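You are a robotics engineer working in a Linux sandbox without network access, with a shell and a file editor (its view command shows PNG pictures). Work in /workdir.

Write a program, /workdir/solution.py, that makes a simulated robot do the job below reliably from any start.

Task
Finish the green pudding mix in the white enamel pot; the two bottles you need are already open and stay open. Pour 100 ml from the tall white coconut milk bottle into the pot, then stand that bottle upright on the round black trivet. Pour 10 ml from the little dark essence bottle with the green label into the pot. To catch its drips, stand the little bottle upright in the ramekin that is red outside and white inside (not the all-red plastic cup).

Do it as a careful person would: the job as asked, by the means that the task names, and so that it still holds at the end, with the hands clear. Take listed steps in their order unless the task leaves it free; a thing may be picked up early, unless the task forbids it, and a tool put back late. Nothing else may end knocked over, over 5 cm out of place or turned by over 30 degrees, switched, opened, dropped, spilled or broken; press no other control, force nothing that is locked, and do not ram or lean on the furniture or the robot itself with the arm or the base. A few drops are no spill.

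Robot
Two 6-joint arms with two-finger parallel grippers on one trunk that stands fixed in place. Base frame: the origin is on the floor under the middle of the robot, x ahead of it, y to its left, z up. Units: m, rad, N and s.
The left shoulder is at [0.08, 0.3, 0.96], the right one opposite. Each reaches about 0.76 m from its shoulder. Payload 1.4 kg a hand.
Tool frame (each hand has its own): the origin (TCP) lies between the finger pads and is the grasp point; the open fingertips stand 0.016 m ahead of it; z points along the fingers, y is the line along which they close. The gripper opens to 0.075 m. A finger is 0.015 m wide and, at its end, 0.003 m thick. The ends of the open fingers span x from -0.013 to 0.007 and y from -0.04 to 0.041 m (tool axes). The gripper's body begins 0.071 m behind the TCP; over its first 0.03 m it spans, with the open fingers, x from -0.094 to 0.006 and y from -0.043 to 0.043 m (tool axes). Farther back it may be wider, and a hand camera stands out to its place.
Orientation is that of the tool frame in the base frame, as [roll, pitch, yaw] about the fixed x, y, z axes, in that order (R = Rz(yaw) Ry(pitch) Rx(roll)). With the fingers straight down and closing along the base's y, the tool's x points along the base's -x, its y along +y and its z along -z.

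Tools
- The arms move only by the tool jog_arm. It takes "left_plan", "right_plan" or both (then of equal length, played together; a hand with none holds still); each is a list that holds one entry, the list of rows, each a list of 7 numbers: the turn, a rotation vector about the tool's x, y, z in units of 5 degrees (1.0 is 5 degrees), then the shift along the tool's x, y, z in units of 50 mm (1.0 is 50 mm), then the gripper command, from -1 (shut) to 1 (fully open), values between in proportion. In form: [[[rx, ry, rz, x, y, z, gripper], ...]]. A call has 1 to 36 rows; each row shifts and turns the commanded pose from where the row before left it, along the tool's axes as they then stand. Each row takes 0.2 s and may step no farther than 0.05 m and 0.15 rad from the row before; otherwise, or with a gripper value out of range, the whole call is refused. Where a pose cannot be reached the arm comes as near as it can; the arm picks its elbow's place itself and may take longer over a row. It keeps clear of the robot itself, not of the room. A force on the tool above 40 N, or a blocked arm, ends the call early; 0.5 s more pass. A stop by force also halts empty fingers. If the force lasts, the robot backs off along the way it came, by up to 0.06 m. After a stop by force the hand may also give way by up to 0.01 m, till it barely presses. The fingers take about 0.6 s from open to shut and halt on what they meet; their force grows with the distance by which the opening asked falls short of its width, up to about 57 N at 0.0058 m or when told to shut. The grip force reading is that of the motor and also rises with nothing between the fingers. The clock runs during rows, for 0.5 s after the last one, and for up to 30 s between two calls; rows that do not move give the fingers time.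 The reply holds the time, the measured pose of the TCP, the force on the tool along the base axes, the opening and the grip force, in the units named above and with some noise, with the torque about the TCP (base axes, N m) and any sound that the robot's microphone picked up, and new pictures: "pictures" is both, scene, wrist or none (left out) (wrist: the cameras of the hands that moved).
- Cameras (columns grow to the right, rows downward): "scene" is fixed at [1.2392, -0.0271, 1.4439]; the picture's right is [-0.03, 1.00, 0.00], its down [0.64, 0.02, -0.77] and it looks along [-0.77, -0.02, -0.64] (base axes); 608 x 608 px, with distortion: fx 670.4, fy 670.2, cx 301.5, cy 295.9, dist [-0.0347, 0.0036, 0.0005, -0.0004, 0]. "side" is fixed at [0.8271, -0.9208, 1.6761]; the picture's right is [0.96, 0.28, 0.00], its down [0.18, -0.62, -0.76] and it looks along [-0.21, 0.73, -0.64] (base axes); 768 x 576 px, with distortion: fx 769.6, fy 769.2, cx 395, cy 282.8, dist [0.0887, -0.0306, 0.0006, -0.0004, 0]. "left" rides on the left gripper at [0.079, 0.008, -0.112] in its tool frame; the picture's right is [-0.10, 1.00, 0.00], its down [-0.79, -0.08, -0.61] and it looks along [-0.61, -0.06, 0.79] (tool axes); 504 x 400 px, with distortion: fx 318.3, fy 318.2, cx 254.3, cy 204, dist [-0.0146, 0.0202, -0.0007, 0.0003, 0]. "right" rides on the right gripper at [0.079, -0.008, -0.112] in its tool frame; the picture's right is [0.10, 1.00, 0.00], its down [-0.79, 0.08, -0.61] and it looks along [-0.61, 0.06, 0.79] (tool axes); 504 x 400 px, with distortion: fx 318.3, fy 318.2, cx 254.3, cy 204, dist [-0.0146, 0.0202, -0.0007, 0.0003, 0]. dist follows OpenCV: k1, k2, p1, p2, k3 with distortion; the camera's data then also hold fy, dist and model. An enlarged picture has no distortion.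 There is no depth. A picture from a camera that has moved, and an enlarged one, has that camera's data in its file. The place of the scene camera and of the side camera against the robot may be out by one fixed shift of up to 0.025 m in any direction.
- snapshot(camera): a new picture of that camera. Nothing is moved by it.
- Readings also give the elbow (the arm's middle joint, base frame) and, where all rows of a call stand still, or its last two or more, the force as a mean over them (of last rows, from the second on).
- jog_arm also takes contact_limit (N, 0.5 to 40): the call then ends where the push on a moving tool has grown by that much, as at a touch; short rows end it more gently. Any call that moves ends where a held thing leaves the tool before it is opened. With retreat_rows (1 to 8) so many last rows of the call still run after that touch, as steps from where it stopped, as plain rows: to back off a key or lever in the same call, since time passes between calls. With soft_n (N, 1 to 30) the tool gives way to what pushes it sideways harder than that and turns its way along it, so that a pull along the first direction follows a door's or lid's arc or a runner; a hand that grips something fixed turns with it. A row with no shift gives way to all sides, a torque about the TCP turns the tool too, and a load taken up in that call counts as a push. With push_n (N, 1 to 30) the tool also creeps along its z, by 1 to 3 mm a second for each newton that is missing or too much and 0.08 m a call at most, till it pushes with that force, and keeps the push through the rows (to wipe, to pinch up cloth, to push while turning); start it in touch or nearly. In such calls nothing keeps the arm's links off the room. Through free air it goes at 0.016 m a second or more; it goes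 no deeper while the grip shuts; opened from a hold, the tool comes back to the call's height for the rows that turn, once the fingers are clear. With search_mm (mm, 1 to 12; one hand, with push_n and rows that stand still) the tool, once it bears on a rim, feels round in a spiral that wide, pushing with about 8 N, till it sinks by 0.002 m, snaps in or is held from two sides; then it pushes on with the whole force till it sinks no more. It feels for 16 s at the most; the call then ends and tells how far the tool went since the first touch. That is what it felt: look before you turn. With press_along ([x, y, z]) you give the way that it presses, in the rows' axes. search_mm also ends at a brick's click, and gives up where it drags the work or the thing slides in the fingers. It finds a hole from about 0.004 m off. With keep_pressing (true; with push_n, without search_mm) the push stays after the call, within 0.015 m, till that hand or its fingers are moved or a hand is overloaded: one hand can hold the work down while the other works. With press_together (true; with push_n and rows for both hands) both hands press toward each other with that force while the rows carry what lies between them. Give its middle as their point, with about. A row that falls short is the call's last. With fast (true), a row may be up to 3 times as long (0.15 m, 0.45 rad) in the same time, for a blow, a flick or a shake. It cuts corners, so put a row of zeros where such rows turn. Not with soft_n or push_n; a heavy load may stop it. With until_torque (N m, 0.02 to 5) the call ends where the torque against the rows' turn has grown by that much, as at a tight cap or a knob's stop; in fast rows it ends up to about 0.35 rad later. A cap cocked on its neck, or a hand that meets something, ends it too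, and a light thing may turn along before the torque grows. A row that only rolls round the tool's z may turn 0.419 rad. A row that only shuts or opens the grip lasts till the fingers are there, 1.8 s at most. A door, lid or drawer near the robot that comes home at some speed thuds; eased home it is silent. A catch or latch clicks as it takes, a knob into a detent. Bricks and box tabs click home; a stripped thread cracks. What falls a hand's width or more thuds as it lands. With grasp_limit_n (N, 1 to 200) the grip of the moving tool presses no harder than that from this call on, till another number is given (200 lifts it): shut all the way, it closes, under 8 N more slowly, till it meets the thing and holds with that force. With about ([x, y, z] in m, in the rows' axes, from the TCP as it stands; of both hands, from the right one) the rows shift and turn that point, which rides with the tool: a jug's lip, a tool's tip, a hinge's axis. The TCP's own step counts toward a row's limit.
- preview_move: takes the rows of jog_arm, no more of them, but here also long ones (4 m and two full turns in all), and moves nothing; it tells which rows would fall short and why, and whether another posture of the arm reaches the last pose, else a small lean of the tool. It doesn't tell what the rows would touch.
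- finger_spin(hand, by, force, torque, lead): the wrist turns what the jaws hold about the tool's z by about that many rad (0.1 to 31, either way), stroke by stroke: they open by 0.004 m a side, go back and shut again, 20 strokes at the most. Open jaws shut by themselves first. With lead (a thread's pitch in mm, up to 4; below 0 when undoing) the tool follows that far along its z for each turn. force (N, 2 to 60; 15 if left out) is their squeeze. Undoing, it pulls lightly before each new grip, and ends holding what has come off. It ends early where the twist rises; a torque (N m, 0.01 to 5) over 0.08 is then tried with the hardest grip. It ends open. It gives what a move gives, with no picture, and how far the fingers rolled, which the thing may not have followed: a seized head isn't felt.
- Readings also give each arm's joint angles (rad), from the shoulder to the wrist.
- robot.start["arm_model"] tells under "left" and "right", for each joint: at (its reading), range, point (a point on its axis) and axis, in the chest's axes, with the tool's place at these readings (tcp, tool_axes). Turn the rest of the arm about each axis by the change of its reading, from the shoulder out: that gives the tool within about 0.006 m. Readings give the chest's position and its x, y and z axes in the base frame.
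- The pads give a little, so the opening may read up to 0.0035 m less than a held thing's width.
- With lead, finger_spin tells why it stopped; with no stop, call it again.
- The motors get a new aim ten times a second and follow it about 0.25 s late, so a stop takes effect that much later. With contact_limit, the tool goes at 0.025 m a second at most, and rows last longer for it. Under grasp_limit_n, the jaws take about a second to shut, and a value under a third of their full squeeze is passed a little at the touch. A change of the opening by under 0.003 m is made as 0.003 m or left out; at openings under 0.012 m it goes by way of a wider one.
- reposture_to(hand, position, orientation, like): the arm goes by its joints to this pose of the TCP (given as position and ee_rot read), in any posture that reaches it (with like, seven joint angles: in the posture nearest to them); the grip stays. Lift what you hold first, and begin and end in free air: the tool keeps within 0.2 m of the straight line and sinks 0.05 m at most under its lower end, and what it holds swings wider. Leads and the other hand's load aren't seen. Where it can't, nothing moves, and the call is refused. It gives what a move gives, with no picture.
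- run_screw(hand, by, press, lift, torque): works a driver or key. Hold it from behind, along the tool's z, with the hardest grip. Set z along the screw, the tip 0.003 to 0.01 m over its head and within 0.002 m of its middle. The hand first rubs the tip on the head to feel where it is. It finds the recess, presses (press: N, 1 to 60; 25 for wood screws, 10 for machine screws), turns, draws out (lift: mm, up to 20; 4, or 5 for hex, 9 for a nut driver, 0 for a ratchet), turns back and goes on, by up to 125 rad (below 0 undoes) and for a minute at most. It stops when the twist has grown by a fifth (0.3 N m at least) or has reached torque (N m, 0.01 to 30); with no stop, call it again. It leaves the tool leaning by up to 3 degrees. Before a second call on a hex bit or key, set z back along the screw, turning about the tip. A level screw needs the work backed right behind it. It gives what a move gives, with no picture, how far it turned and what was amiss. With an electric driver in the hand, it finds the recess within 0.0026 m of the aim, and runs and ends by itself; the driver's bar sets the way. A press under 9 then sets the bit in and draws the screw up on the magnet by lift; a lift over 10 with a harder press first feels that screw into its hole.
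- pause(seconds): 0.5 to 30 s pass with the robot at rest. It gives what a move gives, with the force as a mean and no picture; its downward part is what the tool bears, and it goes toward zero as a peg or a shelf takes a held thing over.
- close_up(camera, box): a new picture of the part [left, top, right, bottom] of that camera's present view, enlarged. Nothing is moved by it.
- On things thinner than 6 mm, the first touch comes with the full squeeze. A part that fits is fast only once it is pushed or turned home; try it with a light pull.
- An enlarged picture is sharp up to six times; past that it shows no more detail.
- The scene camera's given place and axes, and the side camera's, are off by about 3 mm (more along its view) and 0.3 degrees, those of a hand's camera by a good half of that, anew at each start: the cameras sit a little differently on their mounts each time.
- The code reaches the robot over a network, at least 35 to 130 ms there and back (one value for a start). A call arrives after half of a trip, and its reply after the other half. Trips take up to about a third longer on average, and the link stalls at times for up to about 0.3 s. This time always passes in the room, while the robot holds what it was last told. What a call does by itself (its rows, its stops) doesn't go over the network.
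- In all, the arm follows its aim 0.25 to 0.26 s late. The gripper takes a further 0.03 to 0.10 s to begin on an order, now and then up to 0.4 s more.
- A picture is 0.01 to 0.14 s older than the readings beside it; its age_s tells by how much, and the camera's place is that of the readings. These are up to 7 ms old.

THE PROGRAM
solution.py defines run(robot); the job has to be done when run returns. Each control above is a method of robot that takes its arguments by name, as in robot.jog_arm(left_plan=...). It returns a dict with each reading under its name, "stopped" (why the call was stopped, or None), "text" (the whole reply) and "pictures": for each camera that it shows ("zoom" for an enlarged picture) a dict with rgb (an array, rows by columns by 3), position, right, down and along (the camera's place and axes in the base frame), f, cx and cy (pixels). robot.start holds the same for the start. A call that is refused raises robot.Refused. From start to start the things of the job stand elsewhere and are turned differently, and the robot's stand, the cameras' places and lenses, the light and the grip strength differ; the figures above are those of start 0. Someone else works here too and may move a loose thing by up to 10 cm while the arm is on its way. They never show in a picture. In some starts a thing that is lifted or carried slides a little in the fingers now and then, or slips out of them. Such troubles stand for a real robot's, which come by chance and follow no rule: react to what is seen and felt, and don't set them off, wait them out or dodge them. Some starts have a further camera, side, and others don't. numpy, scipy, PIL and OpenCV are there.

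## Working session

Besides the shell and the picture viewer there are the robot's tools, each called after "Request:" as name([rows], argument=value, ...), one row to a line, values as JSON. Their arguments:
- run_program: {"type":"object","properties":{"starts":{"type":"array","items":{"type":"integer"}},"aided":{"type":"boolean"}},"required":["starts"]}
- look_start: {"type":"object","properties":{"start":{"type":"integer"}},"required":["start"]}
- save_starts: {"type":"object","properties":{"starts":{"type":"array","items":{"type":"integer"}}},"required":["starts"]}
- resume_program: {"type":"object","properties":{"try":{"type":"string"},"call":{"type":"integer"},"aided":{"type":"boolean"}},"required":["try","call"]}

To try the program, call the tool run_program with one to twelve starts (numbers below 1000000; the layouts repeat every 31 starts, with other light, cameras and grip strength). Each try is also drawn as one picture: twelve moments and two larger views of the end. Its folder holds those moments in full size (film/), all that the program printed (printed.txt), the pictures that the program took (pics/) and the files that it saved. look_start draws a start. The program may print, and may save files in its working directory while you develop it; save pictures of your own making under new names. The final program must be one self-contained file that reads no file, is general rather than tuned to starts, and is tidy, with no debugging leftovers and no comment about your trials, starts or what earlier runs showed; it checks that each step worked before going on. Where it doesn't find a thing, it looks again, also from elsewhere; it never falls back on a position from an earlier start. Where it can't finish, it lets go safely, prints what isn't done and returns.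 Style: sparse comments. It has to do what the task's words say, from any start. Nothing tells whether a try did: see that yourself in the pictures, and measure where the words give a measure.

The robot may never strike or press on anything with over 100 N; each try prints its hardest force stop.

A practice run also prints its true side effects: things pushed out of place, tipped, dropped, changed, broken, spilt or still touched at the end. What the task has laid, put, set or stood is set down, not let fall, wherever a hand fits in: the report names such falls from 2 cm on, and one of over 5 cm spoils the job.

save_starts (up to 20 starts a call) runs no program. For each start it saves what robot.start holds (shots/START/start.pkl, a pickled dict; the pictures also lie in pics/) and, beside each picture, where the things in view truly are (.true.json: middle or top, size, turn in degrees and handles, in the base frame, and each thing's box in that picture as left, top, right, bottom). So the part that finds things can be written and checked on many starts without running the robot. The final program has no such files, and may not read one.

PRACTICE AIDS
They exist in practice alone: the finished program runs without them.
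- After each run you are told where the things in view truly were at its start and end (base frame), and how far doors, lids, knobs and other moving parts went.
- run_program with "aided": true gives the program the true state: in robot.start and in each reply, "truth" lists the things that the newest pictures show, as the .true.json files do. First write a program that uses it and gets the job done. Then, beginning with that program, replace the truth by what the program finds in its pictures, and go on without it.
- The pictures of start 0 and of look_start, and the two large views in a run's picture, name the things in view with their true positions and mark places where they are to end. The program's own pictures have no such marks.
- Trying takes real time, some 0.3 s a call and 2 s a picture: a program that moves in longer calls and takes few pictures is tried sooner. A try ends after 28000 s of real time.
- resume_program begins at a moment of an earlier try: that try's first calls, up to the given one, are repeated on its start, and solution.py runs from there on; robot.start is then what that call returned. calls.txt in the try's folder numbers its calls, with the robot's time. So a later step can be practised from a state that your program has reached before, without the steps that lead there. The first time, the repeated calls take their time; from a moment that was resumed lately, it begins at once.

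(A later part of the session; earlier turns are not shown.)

Request:
run_program(starts=[200,201,202,203,204,205,206,207,208,209,210,211])

```text
start 200: the program ran to its end; ended at 318 s after 275 calls; force stops 0; side effects: none; picture: runs/032_start200/film.png
truly, at the start (base frame, m): coconut milk bottle middle [0.721, -0.099, 0.859], turned -45.0 degrees; enamel pot middle [0.687, 0.134, 0.806], turned -45.0 degrees; trivet top [0.624, -0.243, 0.778], turned -152.0 degrees; pandan essence bottle middle [0.368, 0.15, 0.805], turned -6.0 degrees; ramekin middle [0.455, -0.056, 0.783], turned 25.0 degrees; fluted pudding mould middle [0.387, 0.373, 0.795], turned -45.0 degrees; lid middle [0.587, 0.332, 0.767], turned -45.0 degrees; banana slice middle [0.531, 0.484, 0.768], turned -167.0 degrees; trivet middle [0.624, -0.243, 0.769], turned -152.0 degrees; banana slice middle [0.511, 0.512, 0.768], turned -150.0 degrees; banana slice middle [0.565, 0.475, 0.768], turned -178.0 degrees; gas knob middle [0.189, 0.456, 0.807], turned to 0.0 degrees (shut 0.0, open 170.0); cartridge lock middle [0.331, 0.56, 0.798], slid to 0.0 (shut 0.0, open 0.01); cartridge cover middle [0.312, 0.569, 0.842], turned to -0.0 degrees (shut 0.0, open 120.0); banana slice middle [0.544, 0.518, 0.768], turned -141.0 degrees; banana slice middle [0.515, 0.547, 0.768], turned 125.0 degrees
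truly, at the end (base frame, m): coconut milk bottle middle [0.627, -0.235, 0.877], turned -47.0 degrees; enamel pot middle [0.687, 0.134, 0.806], turned -45.0 degrees; trivet top [0.624, -0.243, 0.778], turned -152.0 degrees; pandan essence bottle middle [0.458, -0.052, 0.813], turned -14.0 degrees; ramekin middle [0.454, -0.054, 0.783], turned 26.0 degrees; cartridge cover middle [0.312, 0.569, 0.842], turned to -0.0 degrees (shut 0.0, open 120.0); gas knob middle [0.189, 0.456, 0.807], turned to 0.0 degrees (shut 0.0, open 170.0); cartridge lock middle [0.331, 0.56, 0.798], slid to 0.0 (shut 0.0, open 0.01); fluted pudding mould middle [0.387, 0.373, 0.795], turned -45.0 degrees; table gas stove middle [0.198, 0.643, 0.816], turned -45.0 degrees; banana slice middle [0.511, 0.512, 0.768], turned -150.0 degrees; banana slice middle [0.515, 0.547, 0.768], turned 125.0 degrees; banana slice middle [0.531, 0.484, 0.768], turned -167.0 degrees; banana slice middle [0.544, 0.518, 0.768], turned -141.0 degrees; banana slice middle [0.539, 0.572, 0.768], turned 68.0 degrees; banana slice middle [0.565, 0.475, 0.768], turned -178.0 degrees
truly, parts that move: gas knob turns from 0 (shut) to 170 (open) degrees: 0 at the start, 0 to 0 on the way, 0 at the end; cartridge lock slides from 0 (shut) to 10 (open) mm: 0 at the start, 0 to 0 on the way, 0 at the end; cartridge cover turns from 0 (shut) to 120 (open) degrees: -0 at the start, -0 to -0 on the way, -0 at the end; agar box flap turns from 0 (shut) to 150 (open) degrees: -0 at the start, -0 to -0 on the way, -0 at the end
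Measured: 98.8 of 100 ml poured from the milk bottle
Measured: 10.0 of 10 ml poured from the essence bottle

start 201: the program ran to its end; ended at 269 s after 239 calls; force stops 0; side effects: none; picture: runs/032_start201/film.png
truly, at the start (base frame, m): coconut milk bottle middle [0.757, -0.064, 0.859], turned -45.0 degrees; enamel pot middle [0.722, 0.17, 0.806], turned -45.0 degrees; trivet top [0.603, -0.129, 0.778], turned -55.0 degrees; pandan essence bottle middle [0.482, 0.153, 0.805], turned 52.0 degrees; ramekin middle [0.33, 0.053, 0.783], turned 150.0 degrees; fluted pudding mould middle [0.423, 0.409, 0.795], turned -45.0 degrees; lid middle [0.622, 0.368, 0.767], turned -45.0 degrees; gas knob middle [0.224, 0.492, 0.807], turned to 0.0 degrees (shut 0.0, open 170.0); trivet middle [0.603, -0.129, 0.769], turned -55.0 degrees; banana slice middle [0.567, 0.519, 0.768], turned -167.0 degrees; cartridge lock middle [0.366, 0.596, 0.798], slid to 0.0 (shut 0.0, open 0.01); cartridge cover middle [0.347, 0.604, 0.842], turned to -0.0 degrees (shut 0.0, open 120.0); banana slice middle [0.547, 0.548, 0.768], turned -150.0 degrees; banana slice middle [0.601, 0.51, 0.768], turned -178.0 degrees; banana slice middle [0.58, 0.553, 0.768], turned -141.0 degrees; banana slice middle [0.55, 0.582, 0.768], turned 125.0 degrees
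truly, at the end (base frame, m): coconut milk bottle middle [0.606, -0.128, 0.877], turned -54.0 degrees; enamel pot middle [0.722, 0.17, 0.806], turned -45.0 degrees; trivet top [0.603, -0.129, 0.778], turned -55.0 degrees; pandan essence bottle middle [0.328, 0.052, 0.813], turned 14.0 degrees; ramekin middle [0.33, 0.053, 0.783], turned 150.0 degrees; cartridge cover middle [0.347, 0.604, 0.842], turned to -0.0 degrees (shut 0.0, open 120.0); gas knob middle [0.224, 0.492, 0.807], turned to 0.0 degrees (shut 0.0, open 170.0); cartridge lock middle [0.366, 0.596, 0.798], slid to 0.0 (shut 0.0, open 0.01); fluted pudding mould middle [0.423, 0.409, 0.795], turned -45.0 degrees; table gas stove middle [0.233, 0.679, 0.816], turned -45.0 degrees; banana slice middle [0.547, 0.548, 0.768], turned -150.0 degrees; banana slice middle [0.55, 0.582, 0.768], turned 125.0 degrees; banana slice middle [0.567, 0.519, 0.768], turned -167.0 degrees; banana slice middle [0.58, 0.553, 0.768], turned -141.0 degrees; banana slice middle [0.575, 0.607, 0.768], turned 68.0 degrees; banana slice middle [0.601, 0.51, 0.768], turned -178.0 degrees
truly, parts that move: gas knob turns from 0 (shut) to 170 (open) degrees: 0 at the start, 0 to 0 on the way, 0 at the end; cartridge lock slides from 0 (shut) to 10 (open) mm: 0 at the start, 0 to 0 on the way, 0 at the end; cartridge cover turns from 0 (shut) to 120 (open) degrees: -0 at the start, -0 to -0 on the way, -0 at the end; agar box flap turns from 0 (shut) to 150 (open) degrees: -0 at the start, -0 to -0 on the way, -0 at the end
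Measured: 100.3 of 100 ml poured from the milk bottle
Measured: 9.5 of 10 ml poured from the essence bottle

start 202: the program ran to its end; ended at 376 s after 309 calls; force stops 0; side effects: none; picture: runs/032_start202/film.png
truly, at the start (base frame, m): coconut milk bottle middle [0.716, -0.031, 0.859], turned -143.0 degrees; enamel pot middle [0.611, 0.109, 0.806], turned 53.0 degrees; trivet top [0.617, -0.251, 0.778], turned 51.0 degrees; pandan essence bottle middle [0.332, 0.083, 0.805], turned 110.0 degrees; ramekin middle [0.426, -0.072, 0.783], turned -121.0 degrees; fluted pudding mould middle [0.387, 0.373, 0.795], turned -45.0 degrees; lid middle [0.587, 0.332, 0.767], turned -45.0 degrees; trivet middle [0.617, -0.251, 0.769], turned 51.0 degrees; banana slice middle [0.531, 0.484, 0.768], turned -167.0 degrees; banana slice middle [0.511, 0.512, 0.768], turned -150.0 degrees; banana slice middle [0.565, 0.475, 0.768], turned -178.0 degrees; gas knob middle [0.189, 0.456, 0.807], turned to 0.0 degrees (shut 0.0, open 170.0); cartridge lock middle [0.331, 0.56, 0.798], slid to 0.0 (shut 0.0, open 0.01); cartridge cover middle [0.312, 0.569, 0.842], turned to -0.0 degrees (shut 0.0, open 120.0); banana slice middle [0.544, 0.518, 0.768], turned -141.0 degrees; banana slice middle [0.515, 0.547, 0.768], turned 125.0 degrees
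truly, at the end (base frame, m): coconut milk bottle middle [0.632, -0.243, 0.877], turned -160.0 degrees; enamel pot middle [0.611, 0.109, 0.806], turned 53.0 degrees; pandan essence bottle middle [0.423, -0.07, 0.813], turned 119.0 degrees; ramekin middle [0.426, -0.072, 0.783], turned -121.0 degrees; cartridge cover middle [0.312, 0.569, 0.842], turned to -0.0 degrees (shut 0.0, open 120.0); gas knob middle [0.189, 0.456, 0.807], turned to 0.0 degrees (shut 0.0, open 170.0); cartridge lock middle [0.331, 0.56, 0.798], slid to 0.0 (shut 0.0, open 0.01); fluted pudding mould middle [0.387, 0.373, 0.795], turned -45.0 degrees; table gas stove middle [0.198, 0.643, 0.816], turned -45.0 degrees; banana slice middle [0.511, 0.512, 0.768], turned -150.0 degrees; banana slice middle [0.515, 0.547, 0.768], turned 125.0 degrees; banana slice middle [0.531, 0.484, 0.768], turned -167.0 degrees; banana slice middle [0.544, 0.518, 0.768], turned -141.0 degrees; banana slice middle [0.539, 0.572, 0.768], turned 68.0 degrees; banana slice middle [0.565, 0.475, 0.768], turned -178.0 degrees; plate for the banana slices middle [0.561, 0.525, 0.77], turned -45.0 degrees
truly, parts that move: gas knob turns from 0 (shut) to 170 (open) degrees: 0 at the start, 0 to 0 on the way, 0 at the end; cartridge lock slides from 0 (shut) to 10 (open) mm: 0 at the start, 0 to 0 on the way, 0 at the end; cartridge cover turns from 0 (shut) to 120 (open) degrees: -0 at the start, -0 to -0 on the way, -0 at the end; agar box flap turns from 0 (shut) to 150 (open) degrees: -0 at the start, -0 to -0 on the way, -0 at the end
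Measured: 97.6 of 100 ml poured from the milk bottle
Measured: 9.8 of 10 ml poured from the essence bottle

start 203: the program ran to its end; ended at 346 s after 276 calls; force stops 0; side effects: none; picture: runs/032_start203/film.png
truly, at the start (base frame, m): coconut milk bottle middle [0.629, -0.046, 0.859], turned -40.0 degrees; enamel pot middle [0.687, 0.134, 0.806], turned -45.0 degrees; trivet top [0.542, -0.219, 0.778], turned -134.0 degrees; pandan essence bottle middle [0.497, 0.073, 0.805], turned 17.0 degrees; ramekin middle [0.356, 0.041, 0.783], turned -40.0 degrees; fluted pudding mould middle [0.387, 0.373, 0.795], turned -45.0 degrees; trivet middle [0.542, -0.219, 0.769], turned -134.0 degrees; lid middle [0.587, 0.332, 0.767], turned -45.0 degrees; banana slice middle [0.531, 0.484, 0.768], turned -167.0 degrees; banana slice middle [0.511, 0.512, 0.768], turned -150.0 degrees; banana slice middle [0.565, 0.475, 0.768], turned -178.0 degrees; gas knob middle [0.189, 0.456, 0.807], turned to 0.0 degrees (shut 0.0, open 170.0); cartridge lock middle [0.331, 0.56, 0.798], slid to 0.0 (shut 0.0, open 0.01); cartridge cover middle [0.312, 0.569, 0.842], turned to -0.0 degrees (shut 0.0, open 120.0); banana slice middle [0.544, 0.518, 0.768], turned -141.0 degrees; banana slice middle [0.515, 0.547, 0.768], turned 125.0 degrees
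truly, at the end (base frame, m): coconut milk bottle middle [0.545, -0.215, 0.877], turned -51.0 degrees; enamel pot middle [0.687, 0.134, 0.806], turned -45.0 degrees; pandan essence bottle middle [0.356, 0.041, 0.813], turned -5.0 degrees; ramekin middle [0.356, 0.041, 0.783], turned -40.0 degrees; cartridge cover middle [0.312, 0.569, 0.842], turned to -0.0 degrees (shut 0.0, open 120.0); gas knob middle [0.189, 0.456, 0.807], turned to 0.0 degrees (shut 0.0, open 170.0); cartridge lock middle [0.331, 0.56, 0.798], slid to 0.0 (shut 0.0, open 0.01); fluted pudding mould middle [0.387, 0.373, 0.795], turned -45.0 degrees; table gas stove middle [0.198, 0.643, 0.816], turned -45.0 degrees; banana slice middle [0.511, 0.512, 0.768], turned -150.0 degrees; banana slice middle [0.515, 0.547, 0.768], turned 125.0 degrees; banana slice middle [0.531, 0.484, 0.768], turned -167.0 degrees; banana slice middle [0.544, 0.518, 0.768], turned -141.0 degrees; banana slice middle [0.539, 0.572, 0.768], turned 68.0 degrees; plate for the banana slices middle [0.561, 0.525, 0.77], turned -45.0 degrees; banana slice middle [0.565, 0.475, 0.768], turned -178.0 degrees
truly, parts that move: gas knob turns from 0 (shut) to 170 (open) degrees: 0 at the start, 0 to 0 on the way, 0 at the end; cartridge lock slides from 0 (shut) to 10 (open) mm: 0 at the start, 0 to 0 on the way, 0 at the end; cartridge cover turns from 0 (shut) to 120 (open) degrees: -0 at the start, -0 to -0 on the way, -0 at the end; agar box flap turns from 0 (shut) to 150 (open) degrees: -0 at the start, -0 to -0 on the way, -0 at the end; agar box flap turns from 0 (shut) to 150 (open) degrees: -0 at the start, -0 to -0 on the way, -0 at the end; agar box flap turns from 0 (shut) to 150 (open) degrees: 110 at the start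, 110 to 110 on the way, 110 at the end
Measured: 99.2 of 100 ml poured from the milk bottle
Measured: 9.6 of 10 ml poured from the essence bottle

start 204: the program ran to its end; ended at 357 s after 302 calls; force stops 0; side effects: none; picture: runs/032_start204/film.png
truly, at the start (base frame, m): coconut milk bottle middle [0.721, -0.099, 0.859], turned -45.0 degrees; enamel pot middle [0.661, 0.101, 0.806], turned -47.0 degrees; trivet top [0.503, -0.154, 0.778], turned 31.0 degrees; pandan essence bottle middle [0.474, 0.052, 0.805], turned -2.0 degrees; ramekin middle [0.303, 0.08, 0.783], turned 86.0 degrees; fluted pudding mould middle [0.387, 0.373, 0.795], turned -45.0 degrees; trivet middle [0.503, -0.154, 0.769], turned 31.0 degrees; lid middle [0.587, 0.332, 0.767], turned -45.0 degrees; banana slice middle [0.531, 0.484, 0.768], turned -167.0 degrees; banana slice middle [0.511, 0.512, 0.768], turned -150.0 degrees; banana slice middle [0.565, 0.475, 0.768], turned -178.0 degrees; gas knob middle [0.189, 0.456, 0.807], turned to 0.0 degrees (shut 0.0, open 170.0); cartridge lock middle [0.331, 0.56, 0.798], slid to 0.0 (shut 0.0, open 0.01); cartridge cover middle [0.312, 0.569, 0.842], turned to -0.0 degrees (shut 0.0, open 120.0); banana slice middle [0.544, 0.518, 0.768], turned -141.0 degrees; banana slice middle [0.515, 0.547, 0.768], turned 125.0 degrees
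truly, at the end (base frame, m): coconut milk bottle middle [0.505, -0.152, 0.877], turned -63.0 degrees; enamel pot middle [0.661, 0.101, 0.806], turned -47.0 degrees; trivet top [0.503, -0.154, 0.778], turned 31.0 degrees; pandan essence bottle middle [0.307, 0.078, 0.813], turned -23.0 degrees; ramekin middle [0.303, 0.08, 0.783], turned 86.0 degrees; cartridge cover middle [0.312, 0.569, 0.842], turned to -0.0 degrees (shut 0.0, open 120.0); gas knob middle [0.189, 0.456, 0.807], turned to 0.0 degrees (shut 0.0, open 170.0); cartridge lock middle [0.331, 0.56, 0.798], slid to 0.0 (shut 0.0, open 0.01); fluted pudding mould middle [0.387, 0.373, 0.795], turned -45.0 degrees; table gas stove middle [0.198, 0.643, 0.816], turned -45.0 degrees; banana slice middle [0.511, 0.512, 0.768], turned -150.0 degrees; banana slice middle [0.515, 0.547, 0.768], turned 125.0 degrees; banana slice middle [0.531, 0.484, 0.768], turned -167.0 degrees; banana slice middle [0.544, 0.518, 0.768], turned -141.0 degrees; banana slice middle [0.539, 0.572, 0.768], turned 68.0 degrees; plate for the banana slices middle [0.561, 0.525, 0.77], turned -45.0 degrees
truly, parts that move: gas knob turns from 0 (shut) to 170 (open) degrees: 0 at the start, 0 to 0 on the way, 0 at the end; cartridge lock slides from 0 (shut) to 10 (open) mm: 0 at the start, 0 to 0 on the way, 0 at the end; cartridge cover turns from 0 (shut) to 120 (open) degrees: -0 at the start, -0 to -0 on the way, -0 at the end; agar box flap turns from 0 (shut) to 150 (open) degrees: -0 at the start, -0 to -0 on the way, -0 at the end
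Measured: 99.3 of 100 ml poured from the milk bottle
Measured: 9.5 of 10 ml poured from the essence bottle

start 205: the program ran to its end; ended at 282 s after 236 calls; force stops 0; side effects: none; picture: runs/032_start205/film.png
truly, at the start (base frame, m): coconut milk bottle middle [0.64, -0.18, 0.859], turned -90.0 degrees; enamel pot middle [0.741, 0.02, 0.806], turned -102.0 degrees; trivet top [0.459, -0.133, 0.778], turned 60.0 degrees; pandan essence bottle middle [0.483, 0.258, 0.805], turned 132.0 degrees; ramekin middle [0.409, 0.139, 0.783], turned 171.0 degrees; trivet middle [0.459, -0.133, 0.769], turned 60.0 degrees; ladle middle [0.675, -0.367, 0.802], turned -101.0 degrees; fluted pudding mould middle [0.738, 0.39, 0.795], turned -90.0 degrees; gas knob middle [0.656, 0.589, 0.807], turned to 0.0 degrees (shut 0.0, open 170.0); spoon middle [0.77, -0.35, 0.769], turned -90.0 degrees; lid middle [0.78, -0.2, 0.768], turned -90.0 degrees
truly, at the end (base frame, m): coconut milk bottle middle [0.459, -0.131, 0.877], turned -99.0 degrees; enamel pot middle [0.741, 0.02, 0.806], turned -102.0 degrees; trivet top [0.459, -0.133, 0.778], turned 60.0 degrees; pandan essence bottle middle [0.409, 0.141, 0.813], turned 108.0 degrees; ramekin middle [0.409, 0.139, 0.783], turned 171.0 degrees
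truly, parts that move: gas knob turns from 0 (shut) to 170 (open) degrees: 0 at the start, 0 to 0 on the way, 0 at the end; agar box flap turns from 0 (shut) to 150 (open) degrees: -0 at the start, -0 to -0 on the way, -0 at the end
Measured: 98.5 of 100 ml poured from the milk bottle
Measured: 9.7 of 10 ml poured from the essence bottle

start 206: the program ran to its end; ended at 319 s after 261 calls; force stops 0; side effects: none; picture: runs/032_start206/film.png
truly, at the start (base frame, m): coconut milk bottle middle [0.721, -0.028, 0.859], turned -45.0 degrees; enamel pot middle [0.687, 0.205, 0.806], turned -45.0 degrees; trivet top [0.589, -0.156, 0.778], turned 1.0 degrees; pandan essence bottle middle [0.34, 0.142, 0.805], turned 98.0 degrees; ramekin middle [0.491, 0.032, 0.783], turned 105.0 degrees; fluted pudding mould middle [0.387, 0.444, 0.795], turned -45.0 degrees; lid middle [0.587, 0.403, 0.767], turned -45.0 degrees; trivet middle [0.589, -0.156, 0.769], turned 1.0 degrees; banana slice middle [0.531, 0.554, 0.768], turned -167.0 degrees; gas knob middle [0.189, 0.527, 0.807], turned to 0.0 degrees (shut 0.0, open 170.0); banana slice middle [0.565, 0.545, 0.768], turned -178.0 degrees; banana slice middle [0.511, 0.583, 0.768], turned -150.0 degrees; banana slice middle [0.544, 0.588, 0.768], turned -141.0 degrees; banana slice middle [0.597, 0.56, 0.768], turned 141.0 degrees; cartridge lock middle [0.331, 0.631, 0.798], slid to 0.0 (shut 0.0, open 0.01); cartridge cover middle [0.312, 0.64, 0.842], turned to -0.0 degrees (shut 0.0, open 120.0)
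truly, at the end (base frame, m): coconut milk bottle middle [0.59, -0.15, 0.877], turned -52.0 degrees; enamel pot middle [0.687, 0.205, 0.806], turned -45.0 degrees; trivet top [0.589, -0.156, 0.778], turned 1.0 degrees; pandan essence bottle middle [0.494, 0.03, 0.813], turned 116.0 degrees; ramekin middle [0.491, 0.032, 0.783], turned 105.0 degrees; gas knob middle [0.189, 0.527, 0.807], turned to 0.0 degrees (shut 0.0, open 170.0); cartridge cover middle [0.312, 0.64, 0.842], turned to -0.0 degrees (shut 0.0, open 120.0); fluted pudding mould middle [0.387, 0.444, 0.795], turned -45.0 degrees; cartridge lock middle [0.331, 0.631, 0.798], slid to 0.0 (shut 0.0, open 0.01); table gas stove middle [0.198, 0.714, 0.816], turned -45.0 degrees; banana slice middle [0.511, 0.583, 0.768], turned -150.0 degrees; banana slice middle [0.531, 0.554, 0.768], turned -167.0 degrees; banana slice middle [0.515, 0.618, 0.768], turned 125.0 degrees; banana slice middle [0.544, 0.588, 0.768], turned -141.0 degrees; banana slice middle [0.565, 0.545, 0.768], turned -178.0 degrees; banana slice middle [0.539, 0.642, 0.768], turned 68.0 degrees
truly, parts that move: gas knob turns from 0 (shut) to 170 (open) degrees: 0 at the start, 0 to 0 on the way, 0 at the end; cartridge lock slides from 0 (shut) to 10 (open) mm: 0 at the start, 0 to 0 on the way, 0 at the end; cartridge cover turns from 0 (shut) to 120 (open) degrees: -0 at the start, -0 to -0 on the way, -0 at the end; agar box flap turns from 0 (shut) to 150 (open) degrees: -0 at the start, -0 to -0 on the way, -0 at the end
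Measured: 100.9 of 100 ml poured from the milk bottle
Measured: 10.9 of 10 ml poured from the essence bottle

start 207: the program ran to its end; ended at 370 s after 290 calls; force stops 0; side effects: none; picture: runs/032_start207/film.png
truly, at the start (base frame, m): coconut milk bottle middle [0.721, -0.099, 0.859], turned -45.0 degrees; enamel pot middle [0.653, 0.081, 0.806], turned 46.0 degrees; trivet top [0.545, -0.175, 0.778], turned 130.0 degrees; pandan essence bottle middle [0.443, 0.004, 0.805], turned 109.0 degrees; ramekin middle [0.35, -0.035, 0.783], turned -145.0 degrees; fluted pudding mould middle [0.387, 0.373, 0.795], turned -45.0 degrees; trivet middle [0.545, -0.175, 0.769], turned 130.0 degrees; lid middle [0.587, 0.332, 0.767], turned -45.0 degrees; banana slice middle [0.531, 0.484, 0.768], turned -167.0 degrees; banana slice middle [0.511, 0.512, 0.768], turned -150.0 degrees; banana slice middle [0.565, 0.475, 0.768], turned -178.0 degrees; gas knob middle [0.189, 0.456, 0.807], turned to 0.0 degrees (shut 0.0, open 170.0); cartridge lock middle [0.331, 0.56, 0.798], slid to 0.0 (shut 0.0, open 0.01); cartridge cover middle [0.312, 0.569, 0.842], turned to -0.0 degrees (shut 0.0, open 120.0); banana slice middle [0.544, 0.518, 0.768], turned -141.0 degrees; banana slice middle [0.515, 0.547, 0.768], turned 125.0 degrees
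truly, at the end (base frame, m): coconut milk bottle middle [0.555, -0.167, 0.877], turned -58.0 degrees; enamel pot middle [0.653, 0.081, 0.806], turned 46.0 degrees; pandan essence bottle middle [0.349, -0.035, 0.813], turned 98.0 degrees; ramekin middle [0.35, -0.035, 0.783], turned -145.0 degrees; cartridge cover middle [0.312, 0.569, 0.842], turned to -0.0 degrees (shut 0.0, open 120.0); gas knob middle [0.189, 0.456, 0.807], turned to 0.0 degrees (shut 0.0, open 170.0); cartridge lock middle [0.331, 0.56, 0.798], slid to 0.0 (shut 0.0, open 0.01); fluted pudding mould middle [0.387, 0.373, 0.795], turned -45.0 degrees; table gas stove middle [0.198, 0.643, 0.816], turned -45.0 degrees; banana slice middle [0.511, 0.512, 0.768], turned -150.0 degrees; banana slice middle [0.515, 0.547, 0.768], turned 125.0 degrees; banana slice middle [0.531, 0.484, 0.768], turned -167.0 degrees; banana slice middle [0.544, 0.518, 0.768], turned -141.0 degrees; banana slice middle [0.539, 0.572, 0.768], turned 68.0 degrees; plate for the banana slices middle [0.561, 0.525, 0.77], turned -45.0 degrees; banana slice middle [0.565, 0.475, 0.768], turned -178.0 degrees
truly, parts that move: gas knob turns from 0 (shut) to 170 (open) degrees: 0 at the start, 0 to 0 on the way, 0 at the end; cartridge lock slides from 0 (shut) to 10 (open) mm: 0 at the start, 0 to 0 on the way, 0 at the end; cartridge cover turns from 0 (shut) to 120 (open) degrees: -0 at the start, -0 to -0 on the way, -0 at the end; agar box flap turns from 0 (shut) to 150 (open) degrees: -0 at the start, -0 to -0 on the way, -0 at the end
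Measured: 97.9 of 100 ml poured from the milk bottle
Measured: 10.4 of 10 ml poured from the essence bottle

start 208: the program ran to its end; ended at 299 s after 229 calls; force stops 0; side effects: none; picture: runs/032_start208/film.png
truly, at the start (base frame, m): coconut milk bottle middle [0.757, -0.134, 0.859], turned -45.0 degrees; enamel pot middle [0.722, 0.099, 0.806], turned -45.0 degrees; trivet top [0.523, -0.204, 0.778], turned 136.0 degrees; pandan essence bottle middle [0.342, 0.187, 0.805], turned 125.0 degrees; ramekin middle [0.465, -0.018, 0.783], turned -20.0 degrees; fluted pudding mould middle [0.423, 0.338, 0.795], turned -45.0 degrees; trivet middle [0.523, -0.204, 0.769], turned 136.0 degrees; gas knob middle [0.224, 0.421, 0.807], turned to 0.0 degrees (shut 0.0, open 170.0); cartridge cover middle [0.347, 0.533, 0.842], turned to -0.0 degrees (shut 0.0, open 120.0); cartridge lock middle [0.366, 0.525, 0.798], slid to 0.0 (shut 0.0, open 0.01); lid middle [0.622, 0.297, 0.767], turned -45.0 degrees; banana slice middle [0.567, 0.448, 0.768], turned -167.0 degrees; banana slice middle [0.547, 0.477, 0.768], turned -150.0 degrees; banana slice middle [0.601, 0.439, 0.768], turned -178.0 degrees; banana slice middle [0.58, 0.482, 0.768], turned -141.0 degrees; banana slice middle [0.55, 0.512, 0.768], turned 125.0 degrees
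truly, at the end (base frame, m): coconut milk bottle middle [0.528, -0.205, 0.877], turned -39.0 degrees; enamel pot middle [0.722, 0.099, 0.806], turned -45.0 degrees; pandan essence bottle middle [0.47, -0.015, 0.813], turned 99.0 degrees; ramekin middle [0.465, -0.018, 0.783], turned -19.0 degrees; cartridge cover middle [0.347, 0.533, 0.842], turned to -0.0 degrees (shut 0.0, open 120.0); gas knob middle [0.224, 0.421, 0.807], turned to 0.0 degrees (shut 0.0, open 170.0); cartridge lock middle [0.366, 0.525, 0.798], slid to 0.0 (shut 0.0, open 0.01); table gas stove middle [0.233, 0.608, 0.816], turned -45.0 degrees; fluted pudding mould middle [0.423, 0.338, 0.795], turned -45.0 degrees; banana slice middle [0.547, 0.477, 0.768], turned -150.0 degrees; banana slice middle [0.55, 0.512, 0.768], turned 125.0 degrees; banana slice middle [0.567, 0.448, 0.768], turned -167.0 degrees; banana slice middle [0.575, 0.536, 0.768], turned 68.0 degrees; banana slice middle [0.58, 0.482, 0.768], turned -141.0 degrees; plate for the banana slices middle [0.596, 0.49, 0.77], turned -45.0 degrees; banana slice middle [0.598, 0.508, 0.768], turned 111.0 degrees
truly, parts that move: gas knob turns from 0 (shut) to 170 (open) degrees: 0 at the start, 0 to 0 on the way, 0 at the end; cartridge cover turns from 0 (shut) to 120 (open) degrees: -0 at the start, -0 to -0 on the way, -0 at the end; cartridge lock slides from 0 (shut) to 10 (open) mm: 0 at the start, 0 to 0 on the way, 0 at the end; agar box flap turns from 0 (shut) to 150 (open) degrees: -0 at the start, -0 to -0 on the way, -0 at the end
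Measured: 97.7 of 100 ml poured from the milk bottle
Measured: 10.1 of 10 ml poured from the essence bottle

start 209: the program ran to its end; ended at 288 s after 247 calls; force stops 0; side effects: none; picture: runs/032_start209/film.png
truly, at the start (base frame, m): coconut milk bottle middle [0.721, -0.099, 0.859], turned -45.0 degrees; enamel pot middle [0.66, 0.091, 0.806], turned 38.0 degrees; trivet top [0.679, -0.286, 0.778], turned 115.0 degrees; pandan essence bottle middle [0.397, 0.138, 0.805], turned 67.0 degrees; ramekin middle [0.342, -0.023, 0.783], turned -111.0 degrees; fluted pudding mould middle [0.387, 0.373, 0.795], turned -45.0 degrees; lid middle [0.587, 0.332, 0.767], turned -45.0 degrees; banana slice middle [0.531, 0.484, 0.768], turned -167.0 degrees; banana slice middle [0.511, 0.512, 0.768], turned -150.0 degrees; banana slice middle [0.565, 0.475, 0.768], turned -178.0 degrees; gas knob middle [0.189, 0.456, 0.807], turned to 0.0 degrees (shut 0.0, open 170.0); cartridge lock middle [0.331, 0.56, 0.798], slid to 0.0 (shut 0.0, open 0.01); cartridge cover middle [0.312, 0.569, 0.842], turned to -0.0 degrees (shut 0.0, open 120.0); banana slice middle [0.544, 0.518, 0.768], turned -141.0 degrees; banana slice middle [0.515, 0.547, 0.768], turned 125.0 degrees; banana slice middle [0.597, 0.489, 0.768], turned 141.0 degrees
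truly, at the end (base frame, m): coconut milk bottle middle [0.687, -0.285, 0.877], turned -60.0 degrees; enamel pot middle [0.66, 0.091, 0.806], turned 38.0 degrees; trivet top [0.679, -0.286, 0.778], turned 115.0 degrees; pandan essence bottle middle [0.348, -0.026, 0.813], turned 39.0 degrees; ramekin middle [0.342, -0.023, 0.783], turned -110.0 degrees; cartridge cover middle [0.312, 0.569, 0.842], turned to -0.0 degrees (shut 0.0, open 120.0); gas knob middle [0.189, 0.456, 0.807], turned to 0.0 degrees (shut 0.0, open 170.0); cartridge lock middle [0.331, 0.56, 0.798], slid to 0.0 (shut 0.0, open 0.01); fluted pudding mould middle [0.387, 0.373, 0.795], turned -45.0 degrees; table gas stove middle [0.198, 0.643, 0.816], turned -45.0 degrees; banana slice middle [0.511, 0.512, 0.768], turned -150.0 degrees; banana slice middle [0.515, 0.547, 0.768], turned 125.0 degrees; banana slice middle [0.531, 0.484, 0.768], turned -167.0 degrees; banana slice middle [0.544, 0.518, 0.768], turned -141.0 degrees; banana slice middle [0.539, 0.572, 0.768], turned 68.0 degrees; banana slice middle [0.565, 0.475, 0.768], turned -178.0 degrees
truly, parts that move: gas knob turns from 0 (shut) to 170 (open) degrees: 0 at the start, 0 to 0 on the way, 0 at the end; cartridge lock slides from 0 (shut) to 10 (open) mm: 0 at the start, 0 to 0 on the way, 0 at the end; cartridge cover turns from 0 (shut) to 120 (open) degrees: -0 at the start, -0 to -0 on the way, -0 at the end; agar box flap turns from 0 (shut) to 150 (open) degrees: -0 at the start, -0 to -0 on the way, -0 at the end
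Measured: 98.0 of 100 ml poured from the milk bottle
Measured: 10.0 of 10 ml poured from the essence bottle

start 210: the program ran to its end; ended at 338 s after 269 calls; force stops 0; side effects: none; picture: runs/032_start210/film.png
truly, at the start (base frame, m): coconut milk bottle middle [0.686, -0.064, 0.859], turned -45.0 degrees; enamel pot middle [0.652, 0.17, 0.806], turned -45.0 degrees; trivet top [0.47, -0.101, 0.778], turned -58.0 degrees; pandan essence bottle middle [0.468, 0.099, 0.805], turned -122.0 degrees; ramekin middle [0.234, 0.08, 0.783], turned 46.0 degrees; fluted pudding mould middle [0.352, 0.409, 0.795], turned -45.0 degrees; lid middle [0.552, 0.368, 0.767], turned -45.0 degrees; trivet middle [0.47, -0.101, 0.769], turned -58.0 degrees; banana slice middle [0.496, 0.519, 0.768], turned -167.0 degrees; banana slice middle [0.53, 0.51, 0.768], turned -178.0 degrees; banana slice middle [0.476, 0.548, 0.768], turned -150.0 degrees; banana slice middle [0.509, 0.553, 0.768], turned -141.0 degrees; banana slice middle [0.561, 0.525, 0.768], turned 141.0 degrees; banana slice middle [0.54, 0.55, 0.768], turned -117.0 degrees; plate for the banana slices middle [0.525, 0.561, 0.77], turned -45.0 degrees; banana slice middle [0.479, 0.582, 0.768], turned 125.0 degrees
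truly, at the end (base frame, m): coconut milk bottle middle [0.469, -0.103, 0.877], turned -63.0 degrees; enamel pot middle [0.652, 0.17, 0.806], turned -45.0 degrees; trivet top [0.47, -0.101, 0.778], turned -58.0 degrees; pandan essence bottle middle [0.23, 0.086, 0.813], turned 147.0 degrees; ramekin middle [0.234, 0.08, 0.783], turned 46.0 degrees; cartridge cover middle [0.276, 0.604, 0.842], turned to -0.0 degrees (shut 0.0, open 120.0); cartridge lock middle [0.296, 0.596, 0.798], slid to 0.0 (shut 0.0, open 0.01); gas knob middle [0.154, 0.492, 0.807], turned to 0.0 degrees (shut 0.0, open 170.0); fluted pudding mould middle [0.352, 0.409, 0.795], turned -45.0 degrees; banana slice middle [0.476, 0.548, 0.768], turned -150.0 degrees; table gas stove middle [0.163, 0.679, 0.816], turned -45.0 degrees; banana slice middle [0.496, 0.519, 0.768], turned -167.0 degrees; banana slice middle [0.479, 0.582, 0.768], turned 125.0 degrees; banana slice middle [0.509, 0.553, 0.768], turned -141.0 degrees; banana slice middle [0.53, 0.51, 0.768], turned -178.0 degrees; banana slice middle [0.504, 0.607, 0.768], turned 68.0 degrees
truly, parts that move: cartridge cover turns from 0 (shut) to 120 (open) degrees: -0 at the start, -0 to -0 on the way, -0 at the end; gas knob turns from 0 (shut) to 170 (open) degrees: 0 at the start, 0 to 0 on the way, 0 at the end; cartridge lock slides from 0 (shut) to 10 (open) mm: 0 at the start, 0 to 0 on the way, 0 at the end; agar box flap turns from 0 (shut) to 150 (open) degrees: -0 at the start, -0 to -0 on the way, -0 at the end
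Measured: 104.2 of 100 ml poured from the milk bottle
Measured: 10.4 of 10 ml poured from the essence bottle

start 211: the program ran to its end; ended at 302 s after 248 calls; force stops 0; side effects: none; picture: runs/032_start211/film.png
truly, at the start (base frame, m): coconut milk bottle middle [0.686, -0.064, 0.859], turned -45.0 degrees; enamel pot middle [0.603, 0.136, 0.806], turned 56.0 degrees; trivet top [0.597, -0.24, 0.778], turned -125.0 degrees; pandan essence bottle middle [0.277, 0.13, 0.805], turned -6.0 degrees; ramekin middle [0.387, 0.025, 0.783], turned -129.0 degrees; fluted pudding mould middle [0.352, 0.409, 0.795], turned -45.0 degrees; lid middle [0.552, 0.368, 0.767], turned -45.0 degrees; trivet middle [0.597, -0.24, 0.769], turned -125.0 degrees; banana slice middle [0.496, 0.519, 0.768], turned -167.0 degrees; banana slice middle [0.53, 0.51, 0.768], turned -178.0 degrees; banana slice middle [0.476, 0.548, 0.768], turned -150.0 degrees; banana slice middle [0.509, 0.553, 0.768], turned -141.0 degrees; banana slice middle [0.561, 0.525, 0.768], turned 141.0 degrees; banana slice middle [0.54, 0.55, 0.768], turned -117.0 degrees; plate for the banana slices middle [0.525, 0.561, 0.77], turned -45.0 degrees; banana slice middle [0.479, 0.582, 0.768], turned 125.0 degrees
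truly, at the end (base frame, m): coconut milk bottle middle [0.599, -0.239, 0.877], turned -59.0 degrees; enamel pot middle [0.603, 0.136, 0.806], turned 56.0 degrees; pandan essence bottle middle [0.387, 0.031, 0.813], turned -43.0 degrees; ramekin middle [0.387, 0.025, 0.783], turned -128.0 degrees; cartridge cover middle [0.276, 0.604, 0.842], turned to -0.0 degrees (shut 0.0, open 120.0); gas knob middle [0.154, 0.492, 0.807], turned to 0.0 degrees (shut 0.0, open 170.0); cartridge lock middle [0.296, 0.596, 0.798], slid to 0.0 (shut 0.0, open 0.01); fluted pudding mould middle [0.352, 0.409, 0.795], turned -45.0 degrees; banana slice middle [0.476, 0.548, 0.768], turned -150.0 degrees; table gas stove middle [0.163, 0.679, 0.816], turned -45.0 degrees; banana slice middle [0.496, 0.519, 0.768], turned -167.0 degrees; banana slice middle [0.479, 0.582, 0.768], turned 125.0 degrees; banana slice middle [0.509, 0.553, 0.768], turned -141.0 degrees; banana slice middle [0.53, 0.51, 0.768], turned -178.0 degrees; banana slice middle [0.504, 0.607, 0.768], turned 68.0 degrees; plate for the banana slices middle [0.525, 0.561, 0.77], turned -45.0 degrees
truly, parts that move: cartridge cover turns from 0 (shut) to 120 (open) degrees: -0 at the start, -0 to -0 on the way, -0 at the end; gas knob turns from 0 (shut) to 170 (open) degrees: 0 at the start, 0 to 0 on the way, 0 at the end; cartridge lock slides from 0 (shut) to 10 (open) mm: 0 at the start, 0 to 0 on the way, 0 at the end; agar box flap turns from 0 (shut) to 150 (open) degrees: -0 at the start, -0 to -0 on the way, -0 at the end
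Measured: 99.6 of 100 ml poured from the milk bottle
Measured: 9.7 of 10 ml poured from the essence bottle
```

View /workdir/runs/032_start206/film.png

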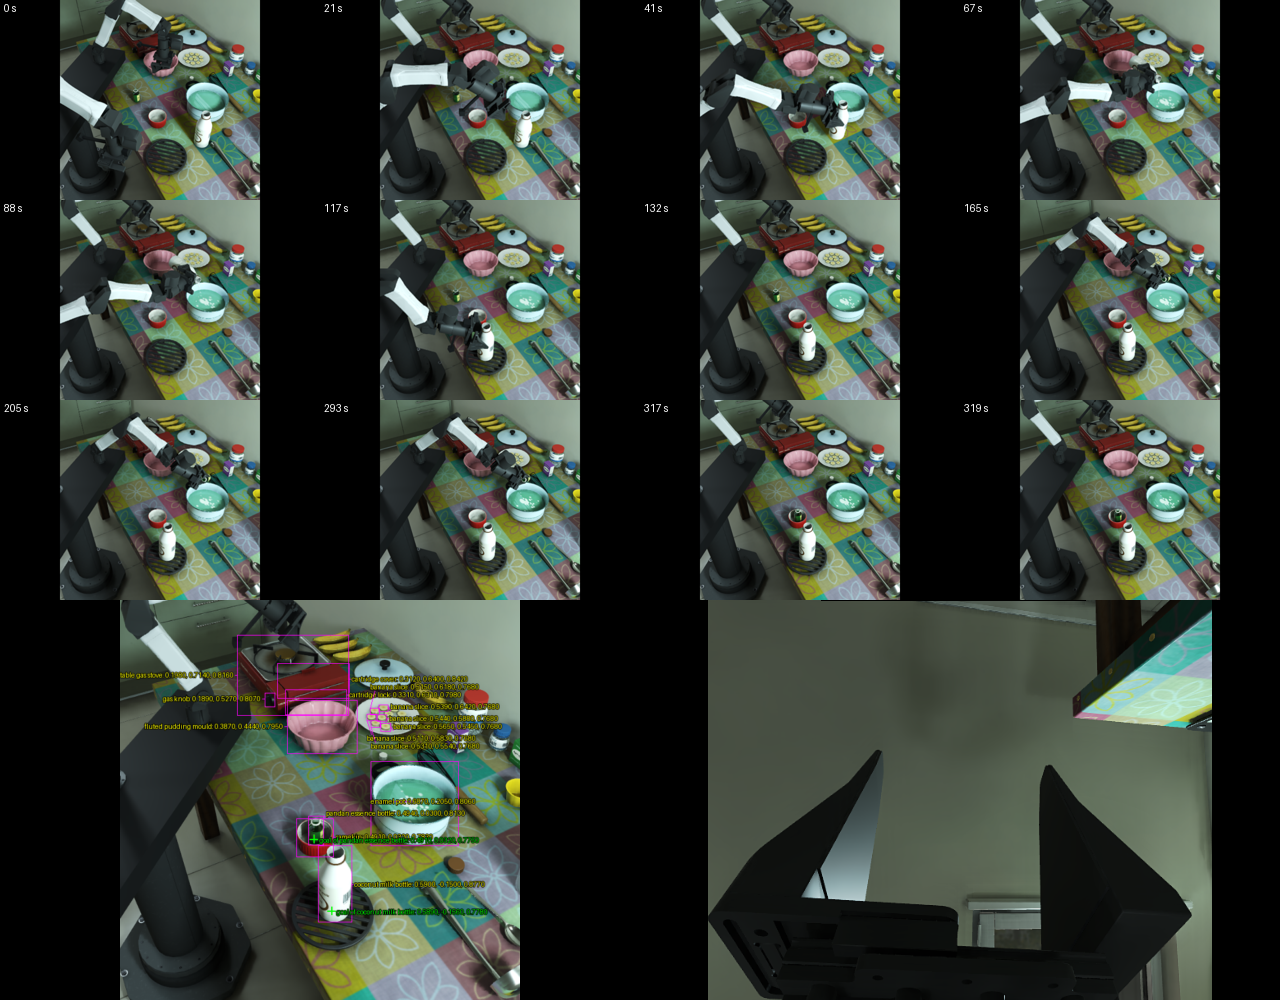

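```bash
cd /workdir; ls runs/032_start206 runs/032_start206/film; ls runs/032_start206/pics | wc -l; df -h . | tail -1
```

```text
runs/032_start206:
calls.txt
film
film.png
pics
printed.txt
solution.py

runs/032_start206/film:
00_0s.png
01_21s.png
02_41s.png
03_67s.png
04_88s.png
05_117s.png
06_132s.png
07_165s.png
08_205s.png
09_293s.png
10_317s.png
11_319s.png
382
/dev/vda        252G   13G   69G  16% /
```

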